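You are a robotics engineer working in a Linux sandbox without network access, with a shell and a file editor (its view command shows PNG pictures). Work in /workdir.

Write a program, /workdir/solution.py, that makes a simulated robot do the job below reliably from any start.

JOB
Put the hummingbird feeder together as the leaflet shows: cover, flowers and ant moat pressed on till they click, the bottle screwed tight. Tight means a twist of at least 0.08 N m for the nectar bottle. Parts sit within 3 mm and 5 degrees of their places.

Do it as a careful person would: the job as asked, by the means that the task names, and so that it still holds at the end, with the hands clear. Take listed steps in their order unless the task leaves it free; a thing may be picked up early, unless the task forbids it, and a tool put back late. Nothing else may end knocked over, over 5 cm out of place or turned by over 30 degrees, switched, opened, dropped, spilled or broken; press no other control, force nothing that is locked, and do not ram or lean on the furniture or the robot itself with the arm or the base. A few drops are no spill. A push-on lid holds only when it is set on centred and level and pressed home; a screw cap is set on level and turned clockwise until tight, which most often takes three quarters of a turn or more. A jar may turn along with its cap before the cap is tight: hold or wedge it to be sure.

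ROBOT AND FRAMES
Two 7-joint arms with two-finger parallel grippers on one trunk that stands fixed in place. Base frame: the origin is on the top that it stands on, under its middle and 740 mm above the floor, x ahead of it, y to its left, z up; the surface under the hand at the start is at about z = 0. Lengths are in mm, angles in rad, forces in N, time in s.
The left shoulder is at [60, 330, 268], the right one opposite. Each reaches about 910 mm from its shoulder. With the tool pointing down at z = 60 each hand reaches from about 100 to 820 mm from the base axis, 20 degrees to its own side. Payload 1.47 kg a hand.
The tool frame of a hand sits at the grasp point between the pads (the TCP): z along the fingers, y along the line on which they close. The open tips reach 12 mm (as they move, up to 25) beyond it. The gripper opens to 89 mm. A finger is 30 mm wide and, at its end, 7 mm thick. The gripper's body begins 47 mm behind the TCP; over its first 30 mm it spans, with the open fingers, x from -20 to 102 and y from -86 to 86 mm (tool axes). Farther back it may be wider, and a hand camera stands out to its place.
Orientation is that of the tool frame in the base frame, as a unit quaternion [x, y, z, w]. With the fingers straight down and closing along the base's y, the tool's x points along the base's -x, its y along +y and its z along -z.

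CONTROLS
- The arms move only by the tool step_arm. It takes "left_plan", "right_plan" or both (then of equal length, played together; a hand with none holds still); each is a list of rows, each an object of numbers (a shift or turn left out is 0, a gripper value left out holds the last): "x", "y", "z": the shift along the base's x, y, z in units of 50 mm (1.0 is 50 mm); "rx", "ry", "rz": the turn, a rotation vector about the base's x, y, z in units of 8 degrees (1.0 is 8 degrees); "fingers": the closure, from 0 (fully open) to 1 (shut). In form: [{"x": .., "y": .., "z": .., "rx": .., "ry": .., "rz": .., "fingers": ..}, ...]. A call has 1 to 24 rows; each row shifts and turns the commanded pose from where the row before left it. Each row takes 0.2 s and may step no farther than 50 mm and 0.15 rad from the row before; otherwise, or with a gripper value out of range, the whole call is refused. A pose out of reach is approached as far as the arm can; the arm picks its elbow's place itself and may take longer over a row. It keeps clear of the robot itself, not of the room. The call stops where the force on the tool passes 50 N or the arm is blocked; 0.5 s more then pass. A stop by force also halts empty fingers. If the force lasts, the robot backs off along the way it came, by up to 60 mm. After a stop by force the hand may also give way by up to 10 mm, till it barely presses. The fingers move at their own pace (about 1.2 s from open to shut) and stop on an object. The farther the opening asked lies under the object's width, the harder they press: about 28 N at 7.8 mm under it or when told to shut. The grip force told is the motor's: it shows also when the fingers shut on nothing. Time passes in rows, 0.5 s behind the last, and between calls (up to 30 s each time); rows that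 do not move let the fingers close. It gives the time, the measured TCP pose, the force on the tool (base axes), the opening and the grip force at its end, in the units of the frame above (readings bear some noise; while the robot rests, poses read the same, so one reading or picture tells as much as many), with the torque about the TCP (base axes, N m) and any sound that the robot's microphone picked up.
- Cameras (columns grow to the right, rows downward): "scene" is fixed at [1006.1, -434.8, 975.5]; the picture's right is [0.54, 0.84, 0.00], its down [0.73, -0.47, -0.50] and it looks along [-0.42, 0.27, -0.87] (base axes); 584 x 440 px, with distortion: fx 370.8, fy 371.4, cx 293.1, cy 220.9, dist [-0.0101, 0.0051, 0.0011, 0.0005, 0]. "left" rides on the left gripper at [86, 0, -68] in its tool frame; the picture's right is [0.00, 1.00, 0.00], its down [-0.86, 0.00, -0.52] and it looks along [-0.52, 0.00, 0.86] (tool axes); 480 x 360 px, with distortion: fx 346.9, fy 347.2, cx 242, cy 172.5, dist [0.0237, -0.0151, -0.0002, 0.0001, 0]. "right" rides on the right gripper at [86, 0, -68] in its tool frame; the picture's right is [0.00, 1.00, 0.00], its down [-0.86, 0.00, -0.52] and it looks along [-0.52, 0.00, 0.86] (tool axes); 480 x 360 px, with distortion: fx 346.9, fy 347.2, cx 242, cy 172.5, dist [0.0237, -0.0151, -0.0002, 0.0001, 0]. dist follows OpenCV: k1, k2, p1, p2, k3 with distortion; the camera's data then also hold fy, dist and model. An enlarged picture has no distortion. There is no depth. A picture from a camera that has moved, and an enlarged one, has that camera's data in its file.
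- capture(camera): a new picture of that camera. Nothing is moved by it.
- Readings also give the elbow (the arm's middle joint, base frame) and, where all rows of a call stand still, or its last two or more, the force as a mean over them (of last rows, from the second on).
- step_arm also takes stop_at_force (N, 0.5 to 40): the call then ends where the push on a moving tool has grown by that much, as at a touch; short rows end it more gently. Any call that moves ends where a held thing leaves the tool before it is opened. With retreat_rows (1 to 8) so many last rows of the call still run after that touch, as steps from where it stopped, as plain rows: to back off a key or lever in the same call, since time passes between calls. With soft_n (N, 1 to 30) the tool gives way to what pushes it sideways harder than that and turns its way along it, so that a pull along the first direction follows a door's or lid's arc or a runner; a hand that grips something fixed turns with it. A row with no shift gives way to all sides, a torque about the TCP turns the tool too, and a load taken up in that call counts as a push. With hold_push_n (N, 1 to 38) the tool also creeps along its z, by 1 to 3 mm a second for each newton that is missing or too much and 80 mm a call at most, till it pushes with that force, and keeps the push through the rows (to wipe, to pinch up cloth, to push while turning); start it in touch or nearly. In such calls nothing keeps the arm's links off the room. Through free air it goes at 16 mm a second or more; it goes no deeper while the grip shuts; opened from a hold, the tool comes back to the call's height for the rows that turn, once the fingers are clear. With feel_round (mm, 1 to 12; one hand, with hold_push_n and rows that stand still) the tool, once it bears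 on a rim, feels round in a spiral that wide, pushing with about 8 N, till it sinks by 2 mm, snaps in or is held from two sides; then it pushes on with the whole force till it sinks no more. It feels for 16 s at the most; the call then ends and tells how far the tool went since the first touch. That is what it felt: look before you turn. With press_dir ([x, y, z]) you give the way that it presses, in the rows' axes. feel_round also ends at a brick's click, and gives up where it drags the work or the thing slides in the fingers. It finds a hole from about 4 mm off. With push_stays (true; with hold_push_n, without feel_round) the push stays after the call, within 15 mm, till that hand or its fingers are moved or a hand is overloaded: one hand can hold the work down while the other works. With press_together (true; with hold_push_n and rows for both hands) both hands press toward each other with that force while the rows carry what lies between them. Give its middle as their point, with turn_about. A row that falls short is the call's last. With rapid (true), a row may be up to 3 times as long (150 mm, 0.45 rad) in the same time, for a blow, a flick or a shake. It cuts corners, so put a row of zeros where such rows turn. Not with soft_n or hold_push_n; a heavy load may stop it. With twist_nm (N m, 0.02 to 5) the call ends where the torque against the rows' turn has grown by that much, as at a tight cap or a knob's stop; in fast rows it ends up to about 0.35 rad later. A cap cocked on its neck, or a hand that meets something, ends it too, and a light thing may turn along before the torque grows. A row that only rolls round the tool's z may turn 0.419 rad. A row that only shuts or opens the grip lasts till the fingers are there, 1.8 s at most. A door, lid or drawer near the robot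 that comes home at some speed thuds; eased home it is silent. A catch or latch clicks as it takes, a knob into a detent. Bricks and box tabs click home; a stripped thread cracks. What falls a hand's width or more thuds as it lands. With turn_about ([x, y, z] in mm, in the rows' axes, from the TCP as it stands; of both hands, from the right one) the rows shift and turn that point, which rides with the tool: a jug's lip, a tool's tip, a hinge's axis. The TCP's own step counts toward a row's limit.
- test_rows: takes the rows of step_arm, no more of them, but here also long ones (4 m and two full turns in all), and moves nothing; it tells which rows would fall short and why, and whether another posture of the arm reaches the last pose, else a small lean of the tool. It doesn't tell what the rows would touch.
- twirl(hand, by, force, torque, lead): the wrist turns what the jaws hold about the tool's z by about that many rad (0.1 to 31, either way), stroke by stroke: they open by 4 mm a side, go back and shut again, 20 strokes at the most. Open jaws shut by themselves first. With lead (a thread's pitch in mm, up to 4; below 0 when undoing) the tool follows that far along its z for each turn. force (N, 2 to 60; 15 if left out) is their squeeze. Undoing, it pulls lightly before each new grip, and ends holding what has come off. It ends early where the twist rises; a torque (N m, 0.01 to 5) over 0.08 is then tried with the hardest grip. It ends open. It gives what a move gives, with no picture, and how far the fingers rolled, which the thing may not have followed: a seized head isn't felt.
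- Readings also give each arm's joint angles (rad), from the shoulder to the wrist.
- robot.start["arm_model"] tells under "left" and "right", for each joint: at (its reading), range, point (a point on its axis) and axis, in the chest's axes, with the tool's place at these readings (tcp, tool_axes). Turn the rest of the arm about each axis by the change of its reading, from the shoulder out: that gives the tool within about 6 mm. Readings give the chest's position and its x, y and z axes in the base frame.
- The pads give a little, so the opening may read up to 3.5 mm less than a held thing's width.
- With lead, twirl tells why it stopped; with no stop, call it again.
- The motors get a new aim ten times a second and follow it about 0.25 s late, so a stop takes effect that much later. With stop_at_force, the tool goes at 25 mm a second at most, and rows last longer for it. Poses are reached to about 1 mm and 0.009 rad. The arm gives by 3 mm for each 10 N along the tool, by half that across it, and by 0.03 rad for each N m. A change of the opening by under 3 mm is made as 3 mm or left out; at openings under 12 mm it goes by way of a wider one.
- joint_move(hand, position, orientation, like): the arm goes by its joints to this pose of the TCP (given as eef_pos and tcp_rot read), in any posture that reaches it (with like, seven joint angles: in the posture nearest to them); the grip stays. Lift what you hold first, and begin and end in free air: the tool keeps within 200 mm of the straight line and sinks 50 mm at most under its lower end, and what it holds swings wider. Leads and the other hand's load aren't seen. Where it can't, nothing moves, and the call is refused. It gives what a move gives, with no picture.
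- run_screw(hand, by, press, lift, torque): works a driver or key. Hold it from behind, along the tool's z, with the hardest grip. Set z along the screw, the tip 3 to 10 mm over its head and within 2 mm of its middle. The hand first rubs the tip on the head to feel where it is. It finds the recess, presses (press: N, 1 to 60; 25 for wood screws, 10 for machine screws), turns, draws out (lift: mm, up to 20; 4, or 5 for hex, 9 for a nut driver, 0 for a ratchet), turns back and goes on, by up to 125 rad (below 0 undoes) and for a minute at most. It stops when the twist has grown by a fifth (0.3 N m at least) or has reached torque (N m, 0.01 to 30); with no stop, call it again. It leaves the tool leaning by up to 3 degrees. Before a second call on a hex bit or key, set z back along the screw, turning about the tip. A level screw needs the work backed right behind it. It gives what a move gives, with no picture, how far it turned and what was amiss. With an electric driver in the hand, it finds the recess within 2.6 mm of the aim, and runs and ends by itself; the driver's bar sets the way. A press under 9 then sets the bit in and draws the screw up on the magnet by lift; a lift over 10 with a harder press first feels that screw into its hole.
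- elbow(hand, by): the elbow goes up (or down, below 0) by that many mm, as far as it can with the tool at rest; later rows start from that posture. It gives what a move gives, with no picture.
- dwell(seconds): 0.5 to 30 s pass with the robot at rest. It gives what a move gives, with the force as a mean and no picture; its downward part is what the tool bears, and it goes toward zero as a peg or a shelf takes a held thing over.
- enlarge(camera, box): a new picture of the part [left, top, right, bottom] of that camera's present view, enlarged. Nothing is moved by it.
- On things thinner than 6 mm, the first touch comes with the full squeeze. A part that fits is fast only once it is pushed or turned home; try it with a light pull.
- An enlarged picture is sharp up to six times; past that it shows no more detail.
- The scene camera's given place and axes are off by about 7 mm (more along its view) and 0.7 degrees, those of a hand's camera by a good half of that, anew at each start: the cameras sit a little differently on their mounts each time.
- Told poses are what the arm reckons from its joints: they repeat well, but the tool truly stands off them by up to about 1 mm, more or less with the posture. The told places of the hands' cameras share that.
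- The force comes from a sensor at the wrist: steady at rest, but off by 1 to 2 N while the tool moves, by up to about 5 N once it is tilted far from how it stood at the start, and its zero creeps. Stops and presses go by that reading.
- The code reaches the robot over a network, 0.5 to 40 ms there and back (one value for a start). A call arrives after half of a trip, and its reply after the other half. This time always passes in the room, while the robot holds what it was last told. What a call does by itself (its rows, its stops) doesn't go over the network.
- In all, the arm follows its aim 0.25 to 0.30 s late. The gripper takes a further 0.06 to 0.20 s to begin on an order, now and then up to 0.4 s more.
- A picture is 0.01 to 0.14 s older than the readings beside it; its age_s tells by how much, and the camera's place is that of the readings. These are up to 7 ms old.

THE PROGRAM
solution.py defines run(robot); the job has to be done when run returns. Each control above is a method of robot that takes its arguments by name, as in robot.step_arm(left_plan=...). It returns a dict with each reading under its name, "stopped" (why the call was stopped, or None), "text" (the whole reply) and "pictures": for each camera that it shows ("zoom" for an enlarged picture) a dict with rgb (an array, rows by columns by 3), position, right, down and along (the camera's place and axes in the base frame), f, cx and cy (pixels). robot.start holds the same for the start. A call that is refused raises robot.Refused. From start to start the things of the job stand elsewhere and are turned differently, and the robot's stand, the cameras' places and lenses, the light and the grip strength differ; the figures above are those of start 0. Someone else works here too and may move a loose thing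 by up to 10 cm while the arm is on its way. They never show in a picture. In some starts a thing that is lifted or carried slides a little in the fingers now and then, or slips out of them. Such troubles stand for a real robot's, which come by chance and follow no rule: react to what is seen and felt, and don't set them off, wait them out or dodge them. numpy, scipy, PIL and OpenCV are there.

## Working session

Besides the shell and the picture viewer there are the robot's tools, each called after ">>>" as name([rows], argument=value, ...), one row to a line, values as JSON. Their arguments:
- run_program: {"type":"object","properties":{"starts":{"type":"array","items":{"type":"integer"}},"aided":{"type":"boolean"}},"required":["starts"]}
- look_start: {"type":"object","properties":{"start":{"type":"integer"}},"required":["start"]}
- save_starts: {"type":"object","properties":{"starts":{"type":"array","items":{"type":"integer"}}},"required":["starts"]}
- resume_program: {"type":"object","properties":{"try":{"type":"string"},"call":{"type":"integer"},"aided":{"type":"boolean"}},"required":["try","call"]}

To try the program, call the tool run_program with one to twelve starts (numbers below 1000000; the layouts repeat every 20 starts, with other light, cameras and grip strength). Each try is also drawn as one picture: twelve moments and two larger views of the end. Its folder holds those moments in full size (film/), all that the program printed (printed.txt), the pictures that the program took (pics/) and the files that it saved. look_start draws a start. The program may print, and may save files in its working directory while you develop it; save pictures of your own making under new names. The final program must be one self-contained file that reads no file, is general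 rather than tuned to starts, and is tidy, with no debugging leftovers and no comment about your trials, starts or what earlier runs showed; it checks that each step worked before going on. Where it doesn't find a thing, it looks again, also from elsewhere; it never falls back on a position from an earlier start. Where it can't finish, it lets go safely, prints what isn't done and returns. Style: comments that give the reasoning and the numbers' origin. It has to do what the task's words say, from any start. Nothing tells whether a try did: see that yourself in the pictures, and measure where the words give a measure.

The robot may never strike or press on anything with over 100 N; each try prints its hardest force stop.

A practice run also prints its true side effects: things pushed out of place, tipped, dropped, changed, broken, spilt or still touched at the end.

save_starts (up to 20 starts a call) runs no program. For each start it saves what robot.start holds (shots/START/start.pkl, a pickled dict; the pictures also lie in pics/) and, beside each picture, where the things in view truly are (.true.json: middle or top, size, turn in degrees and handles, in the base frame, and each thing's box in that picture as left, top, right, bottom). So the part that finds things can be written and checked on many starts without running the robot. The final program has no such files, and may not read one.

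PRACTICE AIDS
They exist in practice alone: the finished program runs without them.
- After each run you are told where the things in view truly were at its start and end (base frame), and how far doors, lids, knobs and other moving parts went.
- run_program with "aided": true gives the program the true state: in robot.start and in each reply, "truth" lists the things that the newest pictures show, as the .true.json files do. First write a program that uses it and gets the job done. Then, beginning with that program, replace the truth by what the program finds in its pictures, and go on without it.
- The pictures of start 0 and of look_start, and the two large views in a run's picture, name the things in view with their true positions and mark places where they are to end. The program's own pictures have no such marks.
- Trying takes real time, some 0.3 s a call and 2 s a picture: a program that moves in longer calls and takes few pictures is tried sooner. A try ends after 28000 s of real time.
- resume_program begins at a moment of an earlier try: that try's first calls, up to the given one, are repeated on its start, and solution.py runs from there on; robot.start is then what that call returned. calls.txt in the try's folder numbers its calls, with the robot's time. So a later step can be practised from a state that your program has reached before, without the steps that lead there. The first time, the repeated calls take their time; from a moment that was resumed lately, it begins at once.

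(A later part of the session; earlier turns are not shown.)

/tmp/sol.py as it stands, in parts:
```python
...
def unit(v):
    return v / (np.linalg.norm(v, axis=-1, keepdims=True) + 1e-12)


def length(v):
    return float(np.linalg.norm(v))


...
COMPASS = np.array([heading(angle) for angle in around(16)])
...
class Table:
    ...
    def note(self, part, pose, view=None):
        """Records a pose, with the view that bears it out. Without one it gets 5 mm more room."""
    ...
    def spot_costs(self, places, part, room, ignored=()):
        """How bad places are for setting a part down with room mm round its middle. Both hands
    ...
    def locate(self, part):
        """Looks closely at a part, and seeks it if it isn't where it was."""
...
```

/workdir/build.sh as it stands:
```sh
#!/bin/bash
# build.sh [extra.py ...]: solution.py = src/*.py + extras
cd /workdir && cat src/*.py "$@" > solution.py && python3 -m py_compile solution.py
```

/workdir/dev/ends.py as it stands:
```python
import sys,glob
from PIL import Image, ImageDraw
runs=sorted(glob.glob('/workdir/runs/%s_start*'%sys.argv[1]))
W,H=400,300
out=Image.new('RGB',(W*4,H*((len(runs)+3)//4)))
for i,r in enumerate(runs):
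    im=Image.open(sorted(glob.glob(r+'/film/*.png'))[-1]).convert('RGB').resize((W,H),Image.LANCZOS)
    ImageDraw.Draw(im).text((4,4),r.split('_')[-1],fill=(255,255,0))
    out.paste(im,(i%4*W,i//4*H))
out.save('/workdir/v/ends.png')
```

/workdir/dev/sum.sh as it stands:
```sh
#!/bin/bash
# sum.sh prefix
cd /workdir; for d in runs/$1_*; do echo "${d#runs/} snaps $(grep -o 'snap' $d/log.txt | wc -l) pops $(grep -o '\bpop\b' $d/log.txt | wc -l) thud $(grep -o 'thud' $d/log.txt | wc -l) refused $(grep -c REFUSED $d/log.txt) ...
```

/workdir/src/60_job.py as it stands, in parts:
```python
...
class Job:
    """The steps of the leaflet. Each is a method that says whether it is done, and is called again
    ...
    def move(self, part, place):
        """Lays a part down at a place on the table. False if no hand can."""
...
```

```bash
cd /workdir; ./build.sh exp/dev.py exp/upside.py
```

```text
(no output)
```

>>> run_program(starts=[301,303,306,309,311,317], aided=true)

```text
start 301: the program ran to its end; ended at 573 s after 425 calls; force stops 0; side effects: none; picture: runs/038_start301/film.png
truly, at the start (base frame, mm): feeder basin middle [450.0, -144.0, 20.0], turned -85.0 degrees; perch ring middle [681.0, -142.0, 10.0], turned -8.0 degrees; feeder cover middle [869.0, -12.0, 15.0], turned -95.0 degrees; plastic flower middle [237.0, 52.0, 13.0], turned -54.0 degrees; plastic flower middle [361.0, 3.0, 13.0], turned -84.0 degrees; plastic flower middle [-7.0, -131.0, 25.0], turned -68.0 degrees; plastic flower middle [144.0, -121.0, 25.0], turned 65.0 degrees; nectar bottle middle [203.0, -191.0, 27.0], turned 17.0 degrees; ant moat middle [137.0, 71.0, 28.0], turned 46.0 degrees; feeder leaflet middle [513.0, 271.0, 133.0], turned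 -19.0 degrees; drying board middle [153.0, -110.0, 28.0], turned 0.0 degrees
truly, at the end (base frame, mm): feeder basin middle [457.0, -151.0, 20.0], turned -88.0 degrees; perch ring middle [458.0, -151.0, 28.0], turned -48.0 degrees; feeder cover middle [457.0, -151.0, 45.0], turned 162.0 degrees; plastic flower middle [477.0, -189.0, 58.0], turned -89.0 degrees; plastic flower middle [419.0, -170.0, 58.0], turned 164.0 degrees; plastic flower middle [438.0, -112.0, 58.0], turned -152.0 degrees; plastic flower middle [496.0, -131.0, 58.0], turned -7.0 degrees; nectar bottle middle [457.0, -151.0, 105.0], turned 52.0 degrees; ant moat middle [457.0, -151.0, 180.0], turned 66.0 degrees
105 STAGE 0.0 0.9 True
127 STAGE 0.72 2.16 True
166 STAGE 2.16 3.141592653589793 True
193 STAGED upside 3.14
204 the flowers: the flower is no longer as it was
284 the flowers: the fingers met something on their way to the flower
573 The feeder is assembled.

start 303: the program ran to its end; ended at 403 s after 326 calls; force stops 0; side effects: none; picture: runs/038_start303/film.png
truly, at the start (base frame, mm): feeder basin middle [377.0, -45.0, 20.0], turned -107.0 degrees; perch ring middle [614.0, 10.0, 10.0], turned 92.0 degrees; feeder cover middle [811.0, -223.0, 15.0], turned 89.0 degrees; plastic flower middle [-34.0, -161.0, 13.0], turned -63.0 degrees; plastic flower middle [193.0, -202.0, 13.0], turned 98.0 degrees; plastic flower middle [130.0, -188.0, 13.0], turned 43.0 degrees; plastic flower middle [87.0, -129.0, 24.0], turned 119.0 degrees; nectar bottle middle [142.0, 14.0, 27.0], turned 146.0 degrees; ant moat middle [242.0, 94.0, 28.0], turned -87.0 degrees; feeder leaflet middle [454.0, 196.0, 76.0], turned -48.0 degrees; drying board middle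 [110.0, -108.0, 28.0], turned 0.0 degrees
truly, at the end (base frame, mm): feeder basin middle [391.0, -219.0, 20.0], turned -131.0 degrees; perch ring middle [389.0, -220.0, 28.0], turned 112.0 degrees; feeder cover middle [391.0, -219.0, 45.0], turned 32.0 degrees; plastic flower middle [349.0, -210.0, 58.0], turned -70.0 degrees; plastic flower middle [400.0, -178.0, 58.0], turned 86.0 degrees; plastic flower middle [433.0, -229.0, 58.0], turned 68.0 degrees; plastic flower middle [381.0, -261.0, 58.0], turned 109.0 degrees; nectar bottle middle [391.0, -219.0, 105.0], turned 145.0 degrees; ant moat middle [391.0, -219.0, 180.0], turned -96.0 degrees
142 STAGE 0.0 0.9 True
164 STAGE 0.71 2.16 False
173 STAGED upside 0.73
403 The feeder is assembled.

start 306: the program ran to its end; ended at 509 s after 420 calls; force stops 0; side effects: none; picture: runs/038_start306/film.png
truly, at the start (base frame, mm): feeder basin middle [379.0, 250.0, 20.0], turned -126.0 degrees; perch ring middle [361.0, 22.0, 10.0], turned -93.0 degrees; feeder cover middle [170.0, -179.0, 15.0], turned 111.0 degrees; plastic flower middle [177.0, 438.0, 13.0], turned 167.0 degrees; plastic flower middle [173.0, 613.0, 25.0], turned -85.0 degrees; plastic flower middle [298.0, 463.0, 13.0], turned -90.0 degrees; plastic flower middle [151.0, 118.0, 13.0], turned 46.0 degrees; nectar bottle middle [116.0, 578.0, 27.0], turned 74.0 degrees; ant moat middle [392.0, 459.0, 28.0], turned 48.0 degrees; feeder leaflet middle [632.0, 265.0, 133.0], turned -85.0 degrees; drying board middle [216.0, 542.0, 28.0], turned -83.0 degrees
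truly, at the end (base frame, mm): feeder basin middle [345.0, 233.0, 20.0], turned -167.0 degrees; perch ring middle [345.0, 232.0, 28.0], turned -31.0 degrees; feeder cover middle [345.0, 233.0, 45.0], turned 170.0 degrees; plastic flower middle [310.0, 208.0, 58.0], turned 166.0 degrees; plastic flower middle [370.0, 198.0, 58.0], turned -157.0 degrees; plastic flower middle [320.0, 268.0, 58.0], turned 144.0 degrees; plastic flower middle [380.0, 258.0, 58.0], turned 109.0 degrees; nectar bottle middle [345.0, 233.0, 105.0], turned 69.0 degrees; ant moat middle [345.0, 233.0, 180.0], turned 2.0 degrees
94 the cover: the fingers missed the cover
129 STAGE 0.0 0.9 True
151 STAGE 0.72 2.16 True
182 STAGE 2.16 3.141592653589793 True
206 STAGED upside 3.14
509 The feeder is assembled.

start 309: the program ran to its end; ended at 489 s after 394 calls; force stops 0; side effects: none; picture: runs/038_start309/film.png
truly, at the start (base frame, mm): feeder basin middle [217.0, 215.0, 20.0], turned 0.0 degrees; perch ring middle [282.0, -2.0, 10.0], turned 70.0 degrees; feeder cover middle [307.0, -255.0, 15.0], turned -122.0 degrees; plastic flower middle [148.0, 486.0, 13.0], turned -60.0 degrees; plastic flower middle [174.0, 564.0, 13.0], turned -16.0 degrees; plastic flower middle [267.0, 424.0, 25.0], turned -110.0 degrees; plastic flower middle [300.0, 556.0, 13.0], turned -133.0 degrees; nectar bottle middle [370.0, 532.0, 27.0], turned 127.0 degrees; ant moat middle [340.0, 291.0, 28.0], turned 26.0 degrees; feeder leaflet middle [589.0, 123.0, 133.0], turned -75.0 degrees; drying board middle [240.0, 498.0, 28.0], turned -90.0 degrees
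truly, at the end (base frame, mm): feeder basin middle [312.0, 179.0, 20.0], turned -14.0 degrees; perch ring middle [312.0, 178.0, 28.0], turned 53.0 degrees; feeder cover middle [312.0, 179.0, 45.0], turned -96.0 degrees; plastic flower middle [339.0, 146.0, 58.0], turned -164.0 degrees; plastic flower middle [285.0, 213.0, 58.0], turned -108.0 degrees; plastic flower middle [279.0, 152.0, 58.0], turned -107.0 degrees; nectar bottle middle [312.0, 179.0, 105.0], turned 83.0 degrees; ant moat middle [312.0, 179.0, 180.0], turned -1.0 degrees
120 STAGE 0.0 0.9 True
139 STAGE 0.72 2.16 True
170 STAGE 2.15 3.141592653589793 True
199 STAGED upside 3.14
239 the flowers: the flower is not in the fingers as it should be
453 the ant moat: the moat has shifted too far for this grip
489 The feeder is assembled.

start 311: the program ran to its end; ended at 524 s after 437 calls; force stops 0; side effects: none; picture: runs/038_start311/film.png
truly, at the start (base frame, mm): feeder basin middle [422.0, 135.0, 20.0], turned 154.0 degrees; perch ring middle [212.0, -82.0, 10.0], turned 97.0 degrees; feeder cover middle [18.0, 148.0, 15.0], turned -92.0 degrees; plastic flower middle [588.0, -53.0, 13.0], turned -175.0 degrees; plastic flower middle [627.0, 29.0, 13.0], turned -93.0 degrees; plastic flower middle [365.0, -45.0, 13.0], turned -21.0 degrees; plastic flower middle [800.0, 172.0, 13.0], turned -164.0 degrees; nectar bottle middle [674.0, 193.0, 28.0], turned 138.0 degrees; ant moat middle [729.0, -131.0, 28.0], turned -64.0 degrees; feeder leaflet middle [560.0, -335.0, 133.0], turned 178.0 degrees; drying board middle [748.0, 110.0, 28.0], turned 180.0 degrees
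truly, at the end (base frame, mm): feeder basin middle [427.0, 132.0, 20.0], turned 152.0 degrees; perch ring middle [428.0, 133.0, 28.0], turned 43.0 degrees; feeder cover middle [427.0, 132.0, 45.0], turned -152.0 degrees; plastic flower middle [440.0, 173.0, 58.0], turned -144.0 degrees; plastic flower middle [386.0, 145.0, 58.0], turned -170.0 degrees; plastic flower middle [415.0, 91.0, 58.0], turned -163.0 degrees; plastic flower middle [469.0, 120.0, 58.0], turned 35.0 degrees; nectar bottle middle [427.0, 132.0, 105.0], turned 66.0 degrees; ant moat middle [427.0, 132.0, 180.0], turned -21.0 degrees
134 the cover: the right hand finds no way there
165 STAGE 0.0 0.9 True
187 STAGE 0.72 2.16 True
218 STAGE 2.16 3.141592653589793 True
242 STAGED upside 3.14
382 the flowers: the flower is no longer as it was
524 The feeder is assembled.

start 317: the program ran to its end; ended at 547 s after 435 calls; force stops 0; side effects: none; picture: runs/038_start317/film.png
truly, at the start (base frame, mm): feeder basin middle [326.0, 228.0, 20.0], turned -14.0 degrees; perch ring middle [257.0, -39.0, 10.0], turned -10.0 degrees; plastic flower middle [146.0, 590.0, 13.0], turned 99.0 degrees; plastic flower middle [169.0, 307.0, 13.0], turned -122.0 degrees; plastic flower middle [439.0, 278.0, 13.0], turned -68.0 degrees; plastic flower middle [198.0, 712.0, 12.0], turned 126.0 degrees; nectar bottle middle [317.0, 536.0, 27.0], turned -119.0 degrees; ant moat middle [418.0, 393.0, 28.0], turned 14.0 degrees; feeder leaflet middle [595.0, 160.0, 133.0], turned -88.0 degrees; drying board middle [244.0, 537.0, 28.0], turned -100.0 degrees
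truly, at the end (base frame, mm): feeder basin middle [363.0, 168.0, 20.0], turned -36.0 degrees; perch ring middle [363.0, 169.0, 28.0], turned 4.0 degrees; feeder cover middle [363.0, 168.0, 45.0], turned -59.0 degrees; plastic flower middle [373.0, 210.0, 58.0], turned 34.0 degrees; plastic flower middle [353.0, 126.0, 58.0], turned 31.0 degrees; plastic flower middle [321.0, 178.0, 58.0], turned -159.0 degrees; plastic flower middle [405.0, 158.0, 58.0], turned -23.0 degrees; nectar bottle middle [363.0, 168.0, 105.0], turned 42.0 degrees; ant moat middle [363.0, 168.0, 180.0], turned -30.0 degrees
112 STAGE 0.0 0.9 True
135 STAGE 0.73 2.16 True
163 STAGE 2.16 3.141592653589793 True
188 STAGED upside 3.14
302 the flowers: the left arm was stopped: stopped (left hand): the held thing left the tool; the commanded pose is now the measured one
350 the flowers: the flower is no longer as it was
547 The feeder is assembled.
```

```bash
cd /workdir; for s in 301 306 309 311 317; do echo == $s; awk '/STAGED upside/{f=1} f' runs/038_start$s/log.txt | grep -E "PLAN|PRINT|SEE (identify|confirm) (flower|moat)|heard" | sed 's/  */ /g; s/\[ /[/g' | cut -c1-150 | head -42; done | head -150
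```

```text
== 301
192.8 PRINT STAGED upside 3.14
195.9 SEE identify moat v45 [135.7 70.3 28. ] tilt 0.0 low -0.0 share 0.99 err [-1.3 -0.7 -0. ] tilt 0 
198.2 SEE identify flower v46 [143. -121.3 23. ] tilt 123.4 low 11.9 share 0.91 err [-1. -0.3 -2. ] tilt 7 
198.2 PLAN flower None cpu 0.1
198.2 PLAN flower ('left', 'grip 37', array([370., -15., 0.]), None, False) cpu 1.3
204.3 SEE confirm flower v48 [142.9 -118.4 23.1] tilt 123.4 low 11.9 share 0.61 err [-1.1 2.6 -1.9] tilt 7 LOW
204.3 PRINT the flowers: the flower is no longer as it was
206.2 SEE identify flower v49 [294.1 -14.8 12.5] tilt 180.0 low 0.1 share 0.98 err [0.1 -0.8 -0.5] tilt 180 
206.2 PLAN flower None cpu 0.1
206.2 PLAN flower ('right', 'grip 23', array([355., 15., 0.]), 2.16, False) cpu 0.3
220.2 SEE confirm flower v50 [295.1 -15.3 12.4] tilt 180.0 low 0.0 share 1.00 err [1.1 -1.3 -0.6] tilt 180 
236.6 SEE identify flower v52 [236.6 51.8 12.3] tilt 0.0 low -0.1 share 1.00 err [-0.4 -0.2 -0.7] tilt 0 
236.6 PLAN flower ('right', 'grip 1', array([471.9, -182.4, 45. ]), 0.0, True) cpu 0.2
240.3 SEE confirm flower v53 [236.1 51.9 12.4] tilt 0.0 low 0.0 share 0.99 err [-0.9 -0.1 -0.6] tilt 0 
256.3 #196 line<shift<press r [473. -182.6 85.5] tilt 14 F [-2.5 -1. 10.4] Tz 0.0 w 13.5 q7 1.15 heard: snap
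264.9 SEE identify flower v57 [-7.2 -131.6 24.2] tilt 0.0 low 11.9 share 0.98 err [-0.2 -0.6 -0.8] tilt 0 
264.9 PLAN flower ('right', 'grip 3', array([487.3, -123.7, 45. ]), 0.0, True) cpu 0.3
281.4 SEE confirm flower v59 [-8.6 -131.8 24.3] tilt 0.0 low 12.0 share 0.97 err [-1.6 -0.8 -0.7] tilt 0 
283.8 PRINT the flowers: the fingers met something on their way to the flower
292.5 SEE identify flower v60 [144. -121.3 24.7] tilt 6.6 low 12.0 share 0.89 err [0. -0.3 -0.3] tilt 7 
292.5 PLAN flower ('right', 'grip 1', array([487.3, -123.7, 45. ]), 0.0, True) cpu 0.4
296.2 SEE confirm flower v62 [144.1 -121.2 24.7] tilt 6.6 low 12.0 share 1.00 err [0.1 -0.2 -0.3] tilt 7 
310.9 #235 line<shift<press r [489.2 -122.4 86.6] tilt 14 F [-2.3 -1.2 10. ] Tz 0.01 w 14.1 q7 0.04 heard: snap
315.3 SEE identify flower v66 [354.4 11. 11.1] tilt 125.1 low -0.4 share 0.99 err [0.4 0. 0.1] tilt 124 
315.3 PLAN flower None cpu 0.2
315.3 PLAN flower ('right', 'grip 19', array([325., 75., 0.]), 0.9, False) cpu 0.6
323.0 SEE confirm flower v67 [354.2 10.4 11.3] tilt 125.1 low -0.3 share 0.98 err [0.2 -0.6 0.3] tilt 124 
347.2 SEE identify flower v69 [-7.5 -131.3 24.3] tilt 0.0 low 11.9 share 0.99 err [-0.5 -0.3 -0.7] tilt 0 
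347.2 PLAN flower ('right', 'grip 1', array([429.1, -110.3, 45. ]), 0.0, True) cpu 0.5
353.3 SEE confirm flower v71 [-7.5 -131.2 24.4] tilt 0.0 low 12.1 share 0.99 err [-0.5 -0.2 -0.6] tilt 0 
376.0 #281 line<shift<press r [428.9 -109.1 86. ] tilt 14 F [-2.5 -1.3 11.8] Tz -0.03 w 13.5 q7 -1.13 heard: snap
381.2 SEE identify flower v75 [327.8 74.5 12.3] tilt 41.2 low -0.1 share 1.00 err [-0.2 0.5 0.3] tilt 42 
381.2 PLAN flower ('right', 'grip 1', array([416.9, -169.6, 45. ]), 0.0, True) cpu 0.2
388.9 SEE confirm flower v76 [327.8 73.6 12.2] tilt 41.2 low -0.1 share 1.00 err [-0.2 -0.4 0.2] tilt 42 
405.2 #304 line<shift<press r [416.6 -170.9 86.5] tilt 15 F [-1.2 -0.7 9.8] Tz 0.0 w 14.1 q7 2.49 heard: snap
417.7 PLAN bottle None cpu 0.0
417.7 PLAN bottle ('left', 'grip 2', array([280., 45., 0.]), None, False) cpu 0.4
441.7 PLAN bottle ('left', 'grip 0', array([452.6, -146.5, 44.5]), 0.0, True) cpu 0.1
526.4 SEE identify moat v90 [136.5 70.1 28.2] tilt 0.0 low 0.2 share 1.00 err [-0.5 -0.9 0.2] tilt 0 
526.4 PLAN moat ('left', 'grip 0', array([454.2, -145.7, 152. ]), 0.0, True) cpu 0.1
528.8 SEE confirm moat v91 [136.4 70.5 28.3] tilt 0.0 low 0.3 share 1.00 err [-0.6 -0.5 0.3] tilt 0 
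568.2 #420 line<shift<press l [457.7 -152.6 231.6] tilt 2 F [-1.8 2.5 29.2] Tz -0.01 w 0.0 q7 -0.37 heard: snap
== 306
206.2 PRINT STAGED upside 3.14
210.0 SEE identify moat v52 [392.7 458.9 27.9] tilt 0.0 low -0.1 share 0.99 err [0.7 -0.1 -0.1] tilt 0 
211.8 SEE identify flower v53 [299.1 463.1 12.3] tilt 0.0 low -0.0 share 0.98 err [1.1 0.1 -0.7] tilt 0 
211.8 PLAN flower ('left', 'grip 1', array([310.1, 267.6, 45. ]), 0.0, True) cpu 0.2
217.6 SEE confirm flower v55 [298.8 462.9 12.4] tilt 0.1 low 0.1 share 1.00 err [0.8 -0.1 -0.6] tilt 0 
231.7 #199 line<shift<press l [311.7 265.8 86.5] tilt 13 F [-0.5 2.6 13.5] Tz -0.01 w 14.0 q7 0.11 heard: snap
236.1 SEE identify flower v59 [178.2 437.2 12.1] tilt 0.0 low -0.2 share 0.92 err [1.2 -0.8 -0.9] tilt 0 
236.1 PLAN flower ('left', 'grip 3', array([310.8, 205.6, 45. ]), 0.0, True) cpu 0.3
239.5 SEE confirm flower v61 [178.2 437.5 12.2] tilt 0.0 low -0.1 share 0.99 err [1.2 -0.5 -0.8] tilt 0 
253.4 #221 feel<lower<insert l [315.2 206.9 87.7] tilt 29 F [0.5 0.1 0.1] Tz -0.02 w 14.0 q7 -0.36 STOP stopped in row 1 (left hand): the force on the
259.3 SEE identify flower v65 [340.5 59.3 12.2] tilt 180.0 low -0.2 share 1.00 err [0.5 -0.7 -0.8] tilt 180 
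259.3 PLAN flower None cpu 0.1
259.3 PLAN flower ('left', 'grip 23', array([280., 90., 0.]), 2.16, False) cpu 0.2
265.3 SEE confirm flower v66 [338.1 59.1 12. ] tilt 180.0 low -0.3 share 1.00 err [-1.9 -0.9 -1. ] tilt 180 
285.1 SEE identify flower v68 [173.6 613.1 24.4] tilt 0.0 low 12.0 share 0.94 err [0.6 0.1 -0.6] tilt 0 
285.1 PLAN flower ('left', 'grip 1', array([373.4, 205.1, 45. ]), 0.0, True) cpu 0.2
290.6 SEE confirm flower v71 [172.9 613.2 24.4] tilt 0.1 low 12.1 share 0.95 err [-0.1 0.2 -0.6] tilt 0 
305.5 #263 line<shift<press l [375.1 206.1 86. ] tilt 14 F [-3. -1.2 11.4] Tz 0.03 w 13.6 q7 -1.91 heard: snap
312.3 SEE identify flower v75 [279.1 92.8 11.1] tilt 125.1 low -0.3 share 1.00 err [0.1 -0.2 0.1] tilt 124 
312.3 PLAN flower None cpu 0.1
312.3 PLAN flower ('left', 'grip 19', array([310., 30., 0.]), 0.9, False) cpu 0.5
320.3 SEE confirm flower v76 [278.9 91.4 11.3] tilt 125.0 low -0.3 share 1.00 err [-0.1 -1.6 0.3] tilt 124 
337.3 SEE identify flower v78 [309.4 29.6 11.9] tilt 41.2 low -0.4 share 0.98 err [-0.6 -1.4 -0.1] tilt 42 
337.3 PLAN flower ('left', 'grip 3', array([373. , 266.7, 45. ]), 0.0, True) cpu 0.4
341.5 SEE confirm flower v79 [309.6 29.2 12.2] tilt 41.3 low -0.1 share 1.00 err [-0.4 -1.8 0.2] tilt 42 
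356.0 #302 line<shift<press l [371.6 266.5 88. ] tilt 28 F [-0.4 0.7 5.6] Tz 0.0 w 14.0 q7 -0.71 heard: snap
361.4 PLAN bottle None cpu 0.0
361.4 PLAN bottle ('left', 'grip 2', array([235., 60., 0.]), None, False) cpu 0.5
387.6 PLAN bottle ('left', 'grip 1', array([341.1, 234.4, 44.5]), 0.0, True) cpu 0.2
465.1 SEE identify moat v93 [392.1 458.2 27.8] tilt 0.0 low -0.2 share 0.99 err [0.1 -0.8 -0.2] tilt 0 
465.1 PLAN moat ('left', 'grip 0', array([342.9, 235.2, 152. ]), 0.0, True) cpu 0.1
467.2 SEE confirm moat v94 [392. 458.6 27.8] tilt 0.0 low -0.2 share 0.99 err [-0. -0.4 -0.2] tilt 0 
501.4 #412 line<shift<press l [346.5 232.3 231.5] tilt 1 F [-2.2 1.1 33.3] Tz -0.02 w 0.0 q7 0.42 heard: snap
508.6 PRINT The feeder is assembled.
== 309
199.2 PRINT STAGED upside 3.14
202.2 SEE identify moat v50 [341.2 291.6 27.9] tilt 0.0 low -0.1 share 1.00 err [0.2 -1.4 -0.1] tilt 0 
204.6 SEE identify flower v51 [300. 556.2 12.4] tilt 0.0 low 0.1 share 1.00 err [-0. 0.2 -0.6] tilt 0 
204.6 PLAN flower ('left', 'grip 1', array([341. , 209.5, 45. ]), 0.0, True) cpu 0.2
209.5 SEE confirm flower v54 [299.8 556.8 12.5] tilt 0.1 low 0.2 share 0.96 err [-0.2 0.8 -0.5] tilt 0 
222.1 #186 feel<lower<insert l [345.1 211.8 86.9] tilt 14 F [0. 0.1 0.1] Tz -0.04 w 14.0 q7 -0.81 STOP stopped in row 1 (left hand): the force on the 
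228.5 SEE identify flower v58 [250.6 -89.5 12.2] tilt 180.0 low -0.2 share 1.00 err [-0.4 0.5 -0.8] tilt 180 
228.5 PLAN flower None cpu 0.1
228.5 PLAN flower ('left', 'grip 24', array([310., -120., 0.]), 2.16, False) cpu 0.4
232.9 SEE confirm flower v59 [249.8 -89.2 12.4] tilt 180.0 low 0.0 share 0.86 err [-1.2 0.8 -0.6] tilt 180 
238.6 PRINT the flowers: the flower is not in the fingers as it should be
249.1 SEE identify flower v61 [174.4 563.4 12.2] tilt 0.0 low -0.1 share 1.00 err [0.4 -0.6 -0.8] tilt 0 
249.1 PLAN flower ('left', 'grip 1', array([282.2, 210.5, 45. ]), 0.0, True) cpu 0.2
252.9 SEE confirm flower v63 [174.6 563.6 12.3] tilt 0.0 low -0.0 share 1.00 err [0.6 -0.4 -0.7] tilt 0 
267.5 #224 line<shift<press l [283.3 209.4 85.9] tilt 14 F [-3.9 2. 14.5] Tz -0.01 w 14.0 q7 0.46 heard: snap
272.2 SEE identify flower v67 [267.5 423.8 24.4] tilt 0.0 low 12.0 share 0.99 err [0.5 -0.2 -0.6] tilt 0 
272.2 PLAN flower ('left', 'grip 1', array([279.5, 150.5, 45. ]), 0.0, True) cpu 0.2
276.0 SEE confirm flower v69 [267.2 423.5 24.4] tilt 0.0 low 12.0 share 1.00 err [0.2 -0.5 -0.6] tilt 0 
288.5 #245 feel<lower<insert l [280.3 149.2 85.8] tilt 14 F [0.4 -0.4 -1.6] Tz -0.04 w 14.0 q7 -0.74 STOP stopped in row 1 (left hand): the force on t
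293.1 SEE identify flower v73 [296.8 -45.2 12.1] tilt 180.0 low -0.2 share 1.00 err [-0.2 -0.2 -0.9] tilt 180 
293.1 PLAN flower None cpu 0.1
293.1 PLAN flower ('left', 'grip 25', array([235., -75., 0.]), 2.16, False) cpu 0.3
298.2 SEE confirm flower v74 [296.1 -45.1 12.2] tilt 180.0 low -0.2 share 1.00 err [-0.9 -0.1 -0.8] tilt 180 
315.0 SEE identify flower v76 [235.4 -72.8 11.9] tilt 123.3 low 0.1 share 1.00 err [-0.6 -1.8 0.9] tilt 124 
315.0 PLAN flower None cpu 0.2
315.0 PLAN flower ('left', 'grip 19', array([295., -105., 0.]), 0.9, False) cpu 0.5
321.5 SEE confirm flower v77 [235. -71.9 11.8] tilt 123.4 low -0.0 share 1.00 err [-1. -0.9 0.8] tilt 124 
341.0 SEE identify flower v79 [294.7 -104.5 11.9] tilt 41.3 low 0.0 share 0.82 err [-1.3 0.5 -0.1] tilt 42 
341.0 PLAN flower ('left', 'grip 1', array([340.3, 148.9, 45. ]), 0.0, True) cpu 0.2
348.6 SEE confirm flower v80 [295.1 -105. 11.8] tilt 42.9 low -0.8 share 0.98 err [-0.9 0. -0.2] tilt 42 
363.6 #303 line<shift<press l [340.8 149.4 86.9] tilt 14 F [-2.2 0.4 10.4] Tz -0.01 w 14.0 q7 -2.18 heard: snap
368.6 PLAN bottle ('left', 'grip 1', array([308.9, 179.2, 44.5]), 0.0, True) cpu 0.1
450.4 SEE identify moat v93 [340.4 294.1 27.9] tilt 0.0 low -0.2 share 0.95 err [-0.6 -0.9 -0.1] tilt 0 
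450.4 PLAN moat ('left', 'grip 0', array([311.3, 180.6, 152. ]), 0.0, True) cpu 0.1
452.8 SEE confirm moat v94 [341. 293.6 27.8] tilt 0.0 low -0.2 share 0.98 err [0. -1.4 -0.2] tilt 0 
452.8 PRINT the ant moat: the moat has shifted too far for this grip
459.5 SEE identify moat v95 [341.6 294.9 28. ] tilt 0.0 low 0.0 share 0.98 err [0.6 -0.1 0. ] tilt 0 
459.5 PLAN moat ('left', 'grip 1', array([311.3, 180.6, 152. ]), 0.0, True) cpu 0.1
464.9 SEE confirm moat v96 [340.5 294.4 27.7] tilt 0.0 low -0.3 share 1.00 err [-0.5 -0.6 -0.3] tilt 0 
482.5 #387 line<shift<press l [313.9 179.2 195.3] tilt 22 F [-2. 0.2 27.3] Tz -0.02 w 54.0 q7 2.24 heard: snap
488.6 PRINT The feeder is assembled.
== 311
241.5 PRINT STAGED upside 3.14
244.4 SEE identify moat v46 [728.4 -131.1 27.9] tilt 0.0 low -0.1 share 0.99 err [-0.6 -0.1 -0.1] tilt 0 
255.2 SEE identify flower v47 [799.7 171. 12.3] tilt 0.0 low -0.0 share 1.00 err [-0.3 -1. -0.7] tilt 0 
255.2 PLAN flower ('left', 'grip 1', array([463.5, 123.8, 45. ]), 0.0, True) cpu 0.2
261.7 SEE confirm flower v49 [799.4 172.6 12.3] tilt 0.1 low -0.1 share 0.98 err [-0.6 0.6 -0.7] tilt 0 
276.2 #204 feel<lower<insert l [463. 122.7 85.6] tilt 15 F [-0.4 -0.4 -0.7] Tz 0.01 w 14.0 q7 -0.07 STOP stopped in row 1 (left hand): the force on th
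280.6 SEE identify flower v53 [587.3 -54.2 12.3] tilt 0.0 low -0.1 share 0.99 err [-0.7 -1.2 -0.7] tilt 0 
280.6 PLAN flower ('left', 'grip 1', array([432.1, 175.3, 45. ]), 0.0, True) cpu 0.2
284.5 SEE confirm flower v54 [588.1 -53.3 12.3] tilt 0.1 low -0.0 share 0.99 err [0.1 -0.3 -0.7] tilt 0 
300.1 #227 line<shift<press l [432.7 178.3 86.2] tilt 15 F [-2.7 0.4 15.4] Tz 0.0 w 14.0 q7 -1.15 heard: snap
304.8 SEE identify flower v58 [325. -60.7 12.2] tilt 180.0 low -0.2 share 0.99 err [-0. -0.7 -0.8] tilt 180 
304.8 PLAN flower None cpu 0.1
304.8 PLAN flower ('left', 'grip 23', array([295., 0., 0.]), 2.16, False) cpu 0.2
310.8 SEE confirm flower v59 [323.6 -61. 12. ] tilt 180.0 low -0.3 share 0.99 err [-1.4 -1. -1. ] tilt 180 
328.2 SEE identify flower v61 [627.1 28.6 12.4] tilt 0.0 low 0.0 share 0.97 err [0.1 -0.4 -0.6] tilt 0 
328.2 PLAN flower ('left', 'grip 1', array([379.5, 146.5, 45. ]), 0.0, True) cpu 0.2
331.7 SEE confirm flower v62 [627.3 29.3 12.3] tilt 0.1 low -0.0 share 1.00 err [0.3 0.3 -0.7] tilt 0 
346.4 #266 line<shift<press l [382.5 146.6 86.3] tilt 14 F [-3. 0.7 12. ] Tz -0.02 w 13.5 q7 -0.37 heard: snap
352.6 SEE identify flower v66 [297.9 -1. 11.9] tilt 123.3 low 0.0 share 0.95 err [-0.1 1. 0.9] tilt 124 
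352.6 PLAN flower None cpu 0.1
352.6 PLAN flower ('left', 'grip 18', array([265., 60., 0.]), 0.9, False) cpu 0.5
361.1 SEE confirm flower v67 [293.4 -2. 11.6] tilt 123.3 low -0.3 share 0.79 err [-4.6 0. 0.6] tilt 124 
378.6 SEE identify flower v69 [267.1 62.8 11.7] tilt 128.6 low 0.0 share 0.81 err [0.1 1.8 -0.3] tilt 42 
378.6 PLAN flower None cpu 0.2
378.6 PLAN flower ('left', 'grip 19', array([265., 120., 0.]), 0.9, False) cpu 0.5
382.5 SEE confirm flower v70 [270.3 63.1 12.4] tilt 136.7 low -0.1 share 0.50 err [3.3 2.1 0.4] tilt 42 LOW
382.5 PRINT the flowers: the flower is no longer as it was
386.6 SEE identify flower v71 [266. 60.4 12.4] tilt 41.2 low 0.1 share 1.00 err [-1. -0.6 0.4] tilt 42 
386.6 PLAN flower ('left', 'grip 1', array([409.5, 93.8, 45. ]), 0.0, True) cpu 0.2
```

```bash
cd /workdir; cat > exp/hidden.py <<'E'


# ---- practice layer: hides the moat where a flower is laid
CAP = 1150
def _hidden():
    old = Job.add_flowers; st = dict(phase=1)
    def add_flowers(self):
        table = self.table
        if st['phase'] == 1:
            st['phase'] = 2; m = table.moat; table.locate(m); was = m.pose, m.view; at = m.place * (1, 1, 0)
            spots = at + 85 * COMPASS; spot = spots[table.spot_costs(spots, m, 75).argmin()]
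            if self.move(m, spot):
                table.note(m, *was)
                g = min((x for x in table.flowers if x.pose is not None), key=lambda x: length(x.place - spot))
                table.locate(g); print('STAGED moat at', spot, 'from', at)
                print('MOVED', self.move(g, spot + 20 * unit(spot - at)))
            return False
        return old(self)
    Job.add_flowers = add_flowers
_hidden()
E
./build.sh exp/dev.py exp/hidden.py
```

```text
(no output)
```

>>> run_program(starts=[300,302,305,308,310,314], aided=true)

```text
start 300: the program ran to its end; ended at 496 s after 404 calls; force stops 0; side effects: none; picture: runs/039_start300/film.png
truly, at the start (base frame, mm): feeder basin middle [432.0, -124.0, 20.0], turned -155.0 degrees; perch ring middle [656.0, -168.0, 10.0], turned -83.0 degrees; feeder cover middle [872.0, -249.0, 15.0], turned -59.0 degrees; plastic flower middle [-26.0, -193.0, 13.0], turned 152.0 degrees; plastic flower middle [145.0, -29.0, 13.0], turned -149.0 degrees; plastic flower middle [273.0, -170.0, 13.0], turned 105.0 degrees; plastic flower middle [255.0, -51.0, 11.0], turned -11.0 degrees; nectar bottle middle [43.0, -188.0, 29.0], turned -134.0 degrees; ant moat middle [253.0, 2.0, 28.0], turned -83.0 degrees; feeder leaflet middle [459.0, 313.0, 133.0], turned -4.0 degrees; drying board middle [153.0, -109.0, 28.0], turned 0.0 degrees
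truly, at the end (base frame, mm): feeder basin middle [460.0, -64.0, 20.0], turned -154.0 degrees; perch ring middle [460.0, -64.0, 28.0], turned -76.0 degrees; feeder cover middle [460.0, -64.0, 45.0], turned 11.0 degrees; plastic flower middle [496.0, -88.0, 58.0], turned 172.0 degrees; plastic flower middle [436.0, -99.0, 58.0], turned 116.0 degrees; plastic flower middle [425.0, -40.0, 58.0], turned 67.0 degrees; plastic flower middle [484.0, -28.0, 58.0], turned -179.0 degrees; nectar bottle middle [460.0, -64.0, 105.0], turned 27.0 degrees; ant moat middle [460.0, -64.0, 180.0], turned -85.0 degrees
136 STAGED moat at [313.5  62.7   0. ] from [253.4   2.6   0. ]
157 the flowers: the flower met something on its way down
496 The feeder is assembled.

start 302: the program ran to its end; ended at 408 s after 342 calls; force stops 0; side effects: none; picture: runs/039_start302/film.png
truly, at the start (base frame, mm): feeder basin middle [194.0, 195.0, 20.0], turned 179.0 degrees; perch ring middle [386.0, 60.0, 10.0], turned -92.0 degrees; feeder cover middle [304.0, -222.0, 15.0], turned 177.0 degrees; plastic flower middle [394.0, 522.0, 13.0], turned -31.0 degrees; plastic flower middle [166.0, 563.0, 25.0], turned -167.0 degrees; plastic flower middle [383.0, 381.0, 13.0], turned -4.0 degrees; plastic flower middle [163.0, 67.0, 13.0], turned 133.0 degrees; nectar bottle middle [349.0, 444.0, 27.0], turned -8.0 degrees; ant moat middle [415.0, 321.0, 28.0], turned -177.0 degrees; feeder leaflet middle [614.0, 249.0, 133.0], turned -93.0 degrees; drying board middle [194.0, 539.0, 28.0], turned -85.0 degrees
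truly, at the end (base frame, mm): feeder basin middle [224.0, -67.0, 20.0], turned -143.0 degrees; perch ring middle [224.0, -67.0, 28.0], turned -96.0 degrees; feeder cover middle [224.0, -67.0, 45.0], turned -174.0 degrees; plastic flower middle [191.0, -41.0, 58.0], turned 117.0 degrees; plastic flower middle [258.0, -94.0, 58.0], turned 104.0 degrees; plastic flower middle [251.0, -34.0, 58.0], turned -105.0 degrees; plastic flower middle [197.0, -101.0, 58.0], turned -172.0 degrees; nectar bottle middle [224.0, -67.0, 105.0], turned -67.0 degrees; ant moat middle [224.0, -67.0, 180.0], turned 108.0 degrees
104 the cover: the cover is not in the fingers as it should be
105 the cover: the left arm was stopped: stopped (left hand): the held thing left the tool; the commanded pose is now the measured one
149 STAGED moat at [381.3 242.    0. ] from [413.8 320.6   0. ]
172 the flowers: the flower met something on its way down
300 the bottle: the left arm was stopped: stopped (left hand): the held thing left the tool; the commanded pose is now the measured one
408 The feeder is assembled.

start 305: the program ran to its end; ended at 369 s after 310 calls; force stops 0; side effects: none; picture: runs/039_start305/film.png
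truly, at the start (base frame, mm): feeder basin middle [206.0, 207.0, 20.0], turned -147.0 degrees; perch ring middle [304.0, -34.0, 10.0], turned 49.0 degrees; feeder cover middle [297.0, -250.0, 15.0], turned 0.0 degrees; plastic flower middle [143.0, 449.0, 25.0], turned -84.0 degrees; plastic flower middle [340.0, 297.0, 13.0], turned 176.0 degrees; plastic flower middle [316.0, 514.0, 13.0], turned 106.0 degrees; plastic flower middle [122.0, 586.0, 13.0], turned 38.0 degrees; nectar bottle middle [365.0, 421.0, 27.0], turned 91.0 degrees; ant moat middle [355.0, 202.0, 28.0], turned 147.0 degrees; feeder leaflet middle [632.0, 180.0, 133.0], turned -102.0 degrees; drying board middle [175.0, 502.0, 28.0], turned -93.0 degrees
truly, at the end (base frame, mm): feeder basin middle [194.0, 147.0, 20.0], turned -159.0 degrees; perch ring middle [194.0, 148.0, 28.0], turned 3.0 degrees; feeder cover middle [194.0, 147.0, 45.0], turned -3.0 degrees; plastic flower middle [227.0, 176.0, 58.0], turned -144.0 degrees; plastic flower middle [166.0, 179.0, 58.0], turned 171.0 degrees; plastic flower middle [162.0, 118.0, 58.0], turned -42.0 degrees; plastic flower middle [223.0, 115.0, 58.0], turned -13.0 degrees; nectar bottle middle [194.0, 147.0, 105.0], turned 14.0 degrees; ant moat middle [194.0, 147.0, 180.0], turned 82.0 degrees
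138 STAGED moat at [355.3 118.8   0. ] from [355.3 203.8   0. ]
163 the flowers: the flower met something on its way down
369 The feeder is assembled.

start 308: the program ran to its end; ended at 455 s after 375 calls; force stops 0; side effects: none; picture: runs/039_start308/film.png
truly, at the start (base frame, mm): feeder basin middle [476.0, -63.0, 20.0], turned -170.0 degrees; perch ring middle [420.0, 220.0, 10.0], turned -166.0 degrees; feeder cover middle [191.0, -55.0, 15.0], turned -66.0 degrees; plastic flower middle [547.0, 259.0, 11.0], turned 87.0 degrees; plastic flower middle [548.0, 66.0, 13.0], turned 108.0 degrees; plastic flower middle [610.0, 189.0, 12.0], turned -55.0 degrees; plastic flower middle [584.0, 304.0, 13.0], turned -142.0 degrees; nectar bottle middle [856.0, 293.0, 27.0], turned -137.0 degrees; ant moat middle [734.0, 71.0, 28.0], turned -25.0 degrees; feeder leaflet middle [575.0, -305.0, 133.0], turned 172.0 degrees; drying board middle [756.0, 232.0, 28.0], turned 174.0 degrees
truly, at the end (base frame, mm): feeder basin middle [477.0, -66.0, 20.0], turned -173.0 degrees; perch ring middle [477.0, -65.0, 28.0], turned 166.0 degrees; feeder cover middle [477.0, -66.0, 45.0], turned -48.0 degrees; plastic flower middle [474.0, -109.0, 58.0], turned -167.0 degrees; plastic flower middle [520.0, -68.0, 58.0], turned 74.0 degrees; plastic flower middle [434.0, -64.0, 58.0], turned -32.0 degrees; plastic flower middle [479.0, -23.0, 58.0], turned -176.0 degrees; nectar bottle middle [477.0, -66.0, 105.0], turned 72.0 degrees; ant moat middle [477.0, -66.0, 180.0], turned -53.0 degrees
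121 STAGED moat at [648.3  71.3   0. ] from [733.3  71.3   0. ]
151 the flowers: the flower met something on its way down
455 The feeder is assembled.

start 310: the program ran to its end; ended at 435 s after 355 calls; force stops 0; side effects: none; picture: runs/039_start310/film.png
truly, at the start (base frame, mm): feeder basin middle [413.0, 233.0, 20.0], turned 2.0 degrees; perch ring middle [350.0, 40.0, 10.0], turned -6.0 degrees; feeder cover middle [313.0, -189.0, 15.0], turned 179.0 degrees; plastic flower middle [281.0, 266.0, 13.0], turned -21.0 degrees; plastic flower middle [388.0, 432.0, 13.0], turned -173.0 degrees; plastic flower middle [210.0, 274.0, 13.0], turned 34.0 degrees; plastic flower middle [214.0, 163.0, 13.0], turned 70.0 degrees; nectar bottle middle [138.0, 620.0, 27.0], turned 104.0 degrees; ant moat middle [383.0, 551.0, 28.0], turned 171.0 degrees; drying board middle [240.0, 498.0, 28.0], turned -90.0 degrees; feeder leaflet middle [634.0, 269.0, 133.0], turned -94.0 degrees
truly, at the end (base frame, mm): feeder basin middle [415.0, 236.0, 20.0], turned -6.0 degrees; perch ring middle [416.0, 236.0, 28.0], turned 15.0 degrees; feeder cover middle [415.0, 236.0, 45.0], turned -143.0 degrees; plastic flower middle [373.0, 242.0, 58.0], turned -29.0 degrees; plastic flower middle [458.0, 229.0, 58.0], turned -126.0 degrees; plastic flower middle [422.0, 278.0, 58.0], turned -143.0 degrees; plastic flower middle [409.0, 193.0, 58.0], turned 13.0 degrees; nectar bottle middle [415.0, 236.0, 105.0], turned 93.0 degrees; ant moat middle [415.0, 236.0, 180.0], turned 124.0 degrees
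115 STAGED moat at [321.7 491.5   0. ] from [381.8 551.6   0. ]
138 the flowers: the flower met something on its way down
163 the flowers: the left arm was stopped: stopped (left hand): the held thing left the tool; the commanded pose is now the measured one
435 The feeder is assembled.

start 314: the program ran to its end; ended at 380 s after 321 calls; force stops 0; side effects: none; picture: runs/039_start314/film.png
truly, at the start (base frame, mm): feeder basin middle [246.0, 232.0, 20.0], turned -74.0 degrees; perch ring middle [314.0, -7.0, 10.0], turned -106.0 degrees; plastic flower middle [373.0, 494.0, 13.0], turned -162.0 degrees; plastic flower middle [291.0, 384.0, 25.0], turned -42.0 degrees; plastic flower middle [163.0, 692.0, 13.0], turned 60.0 degrees; plastic flower middle [416.0, 147.0, 13.0], turned 166.0 degrees; nectar bottle middle [176.0, 602.0, 27.0], turned 157.0 degrees; ant moat middle [386.0, 295.0, 28.0], turned 108.0 degrees; drying board middle [269.0, 516.0, 28.0], turned -92.0 degrees; feeder leaflet middle [626.0, 254.0, 133.0], turned -88.0 degrees
truly, at the end (base frame, mm): feeder basin middle [289.0, 192.0, 20.0], turned -96.0 degrees; perch ring middle [290.0, 193.0, 28.0], turned -92.0 degrees; feeder cover middle [289.0, 192.0, 45.0], turned -147.0 degrees; plastic flower middle [247.0, 201.0, 58.0], turned 176.0 degrees; plastic flower middle [298.0, 234.0, 58.0], turned -130.0 degrees; plastic flower middle [281.0, 150.0, 58.0], turned 33.0 degrees; plastic flower middle [332.0, 183.0, 58.0], turned -165.0 degrees; nectar bottle middle [289.0, 192.0, 105.0], turned 57.0 degrees; ant moat middle [289.0, 192.0, 180.0], turned 66.0 degrees
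139 STAGED moat at [418.7 216.    0. ] from [386.1 294.6   0. ]
158 the flowers: the flower met something on its way down
380 The feeder is assembled.
```

```bash
cd /workdir; export PYTHONPATH=dev:$PYTHONPATH; bash dev/sum.sh 038 | cut -c1-200; bash dev/sum.sh 039 | cut -c1-200; python dev/ends.py 039
```

```text
038_start301 snaps 6 pops 0 thud 0 refused 1 low 1 tamp 2 Tz 0.18 573.0 END cpu 55 MB 287
038_start303 snaps 6 pops 0 thud 0 refused 0 low 1 tamp 0 Tz 0.22 402.9 END cpu 42 MB 325
038_start306 snaps 6 pops 0 thud 0 refused 3 low 1 tamp 2 Tz 0.1 508.6 END cpu 43 MB 289
038_start309 snaps 6 pops 0 thud 0 refused 2 low 2 tamp 0 Tz 0.16 488.6 END cpu 45 MB 291
038_start311 snaps 6 pops 0 thud 0 refused 44 low 1 tamp 0 Tz 0.16 523.9 END cpu 48 MB 289
038_start317 snaps 6 pops 0 thud 1 refused 0 low 3 tamp 0 Tz 0.15 547.4 END cpu 46 MB 289
039_start300 snaps 6 pops 0 thud 0 refused 2 low 1 tamp 0 Tz 0.18 496.1 END cpu 52 MB 290
039_start302 snaps 6 pops 0 thud 1 refused 1 low 2 tamp 0 Tz 0.21 407.5 END cpu 35 MB 289
039_start305 snaps 6 pops 0 thud 0 refused 0 low 1 tamp 0 Tz 0.16 368.8 END cpu 30 MB 288
039_start308 snaps 6 pops 0 thud 0 refused 1 low 2 tamp 0 Tz 0.19 455.0 END cpu 42 MB 286
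039_start310 snaps 6 pops 0 thud 0 refused 2 low 2 tamp 0 Tz 0.22 434.8 END cpu 37 MB 287
039_start314 snaps 6 pops 0 thud 0 refused 0 low 4 tamp 0 Tz 0.21 379.8 END cpu 33 MB 289
```

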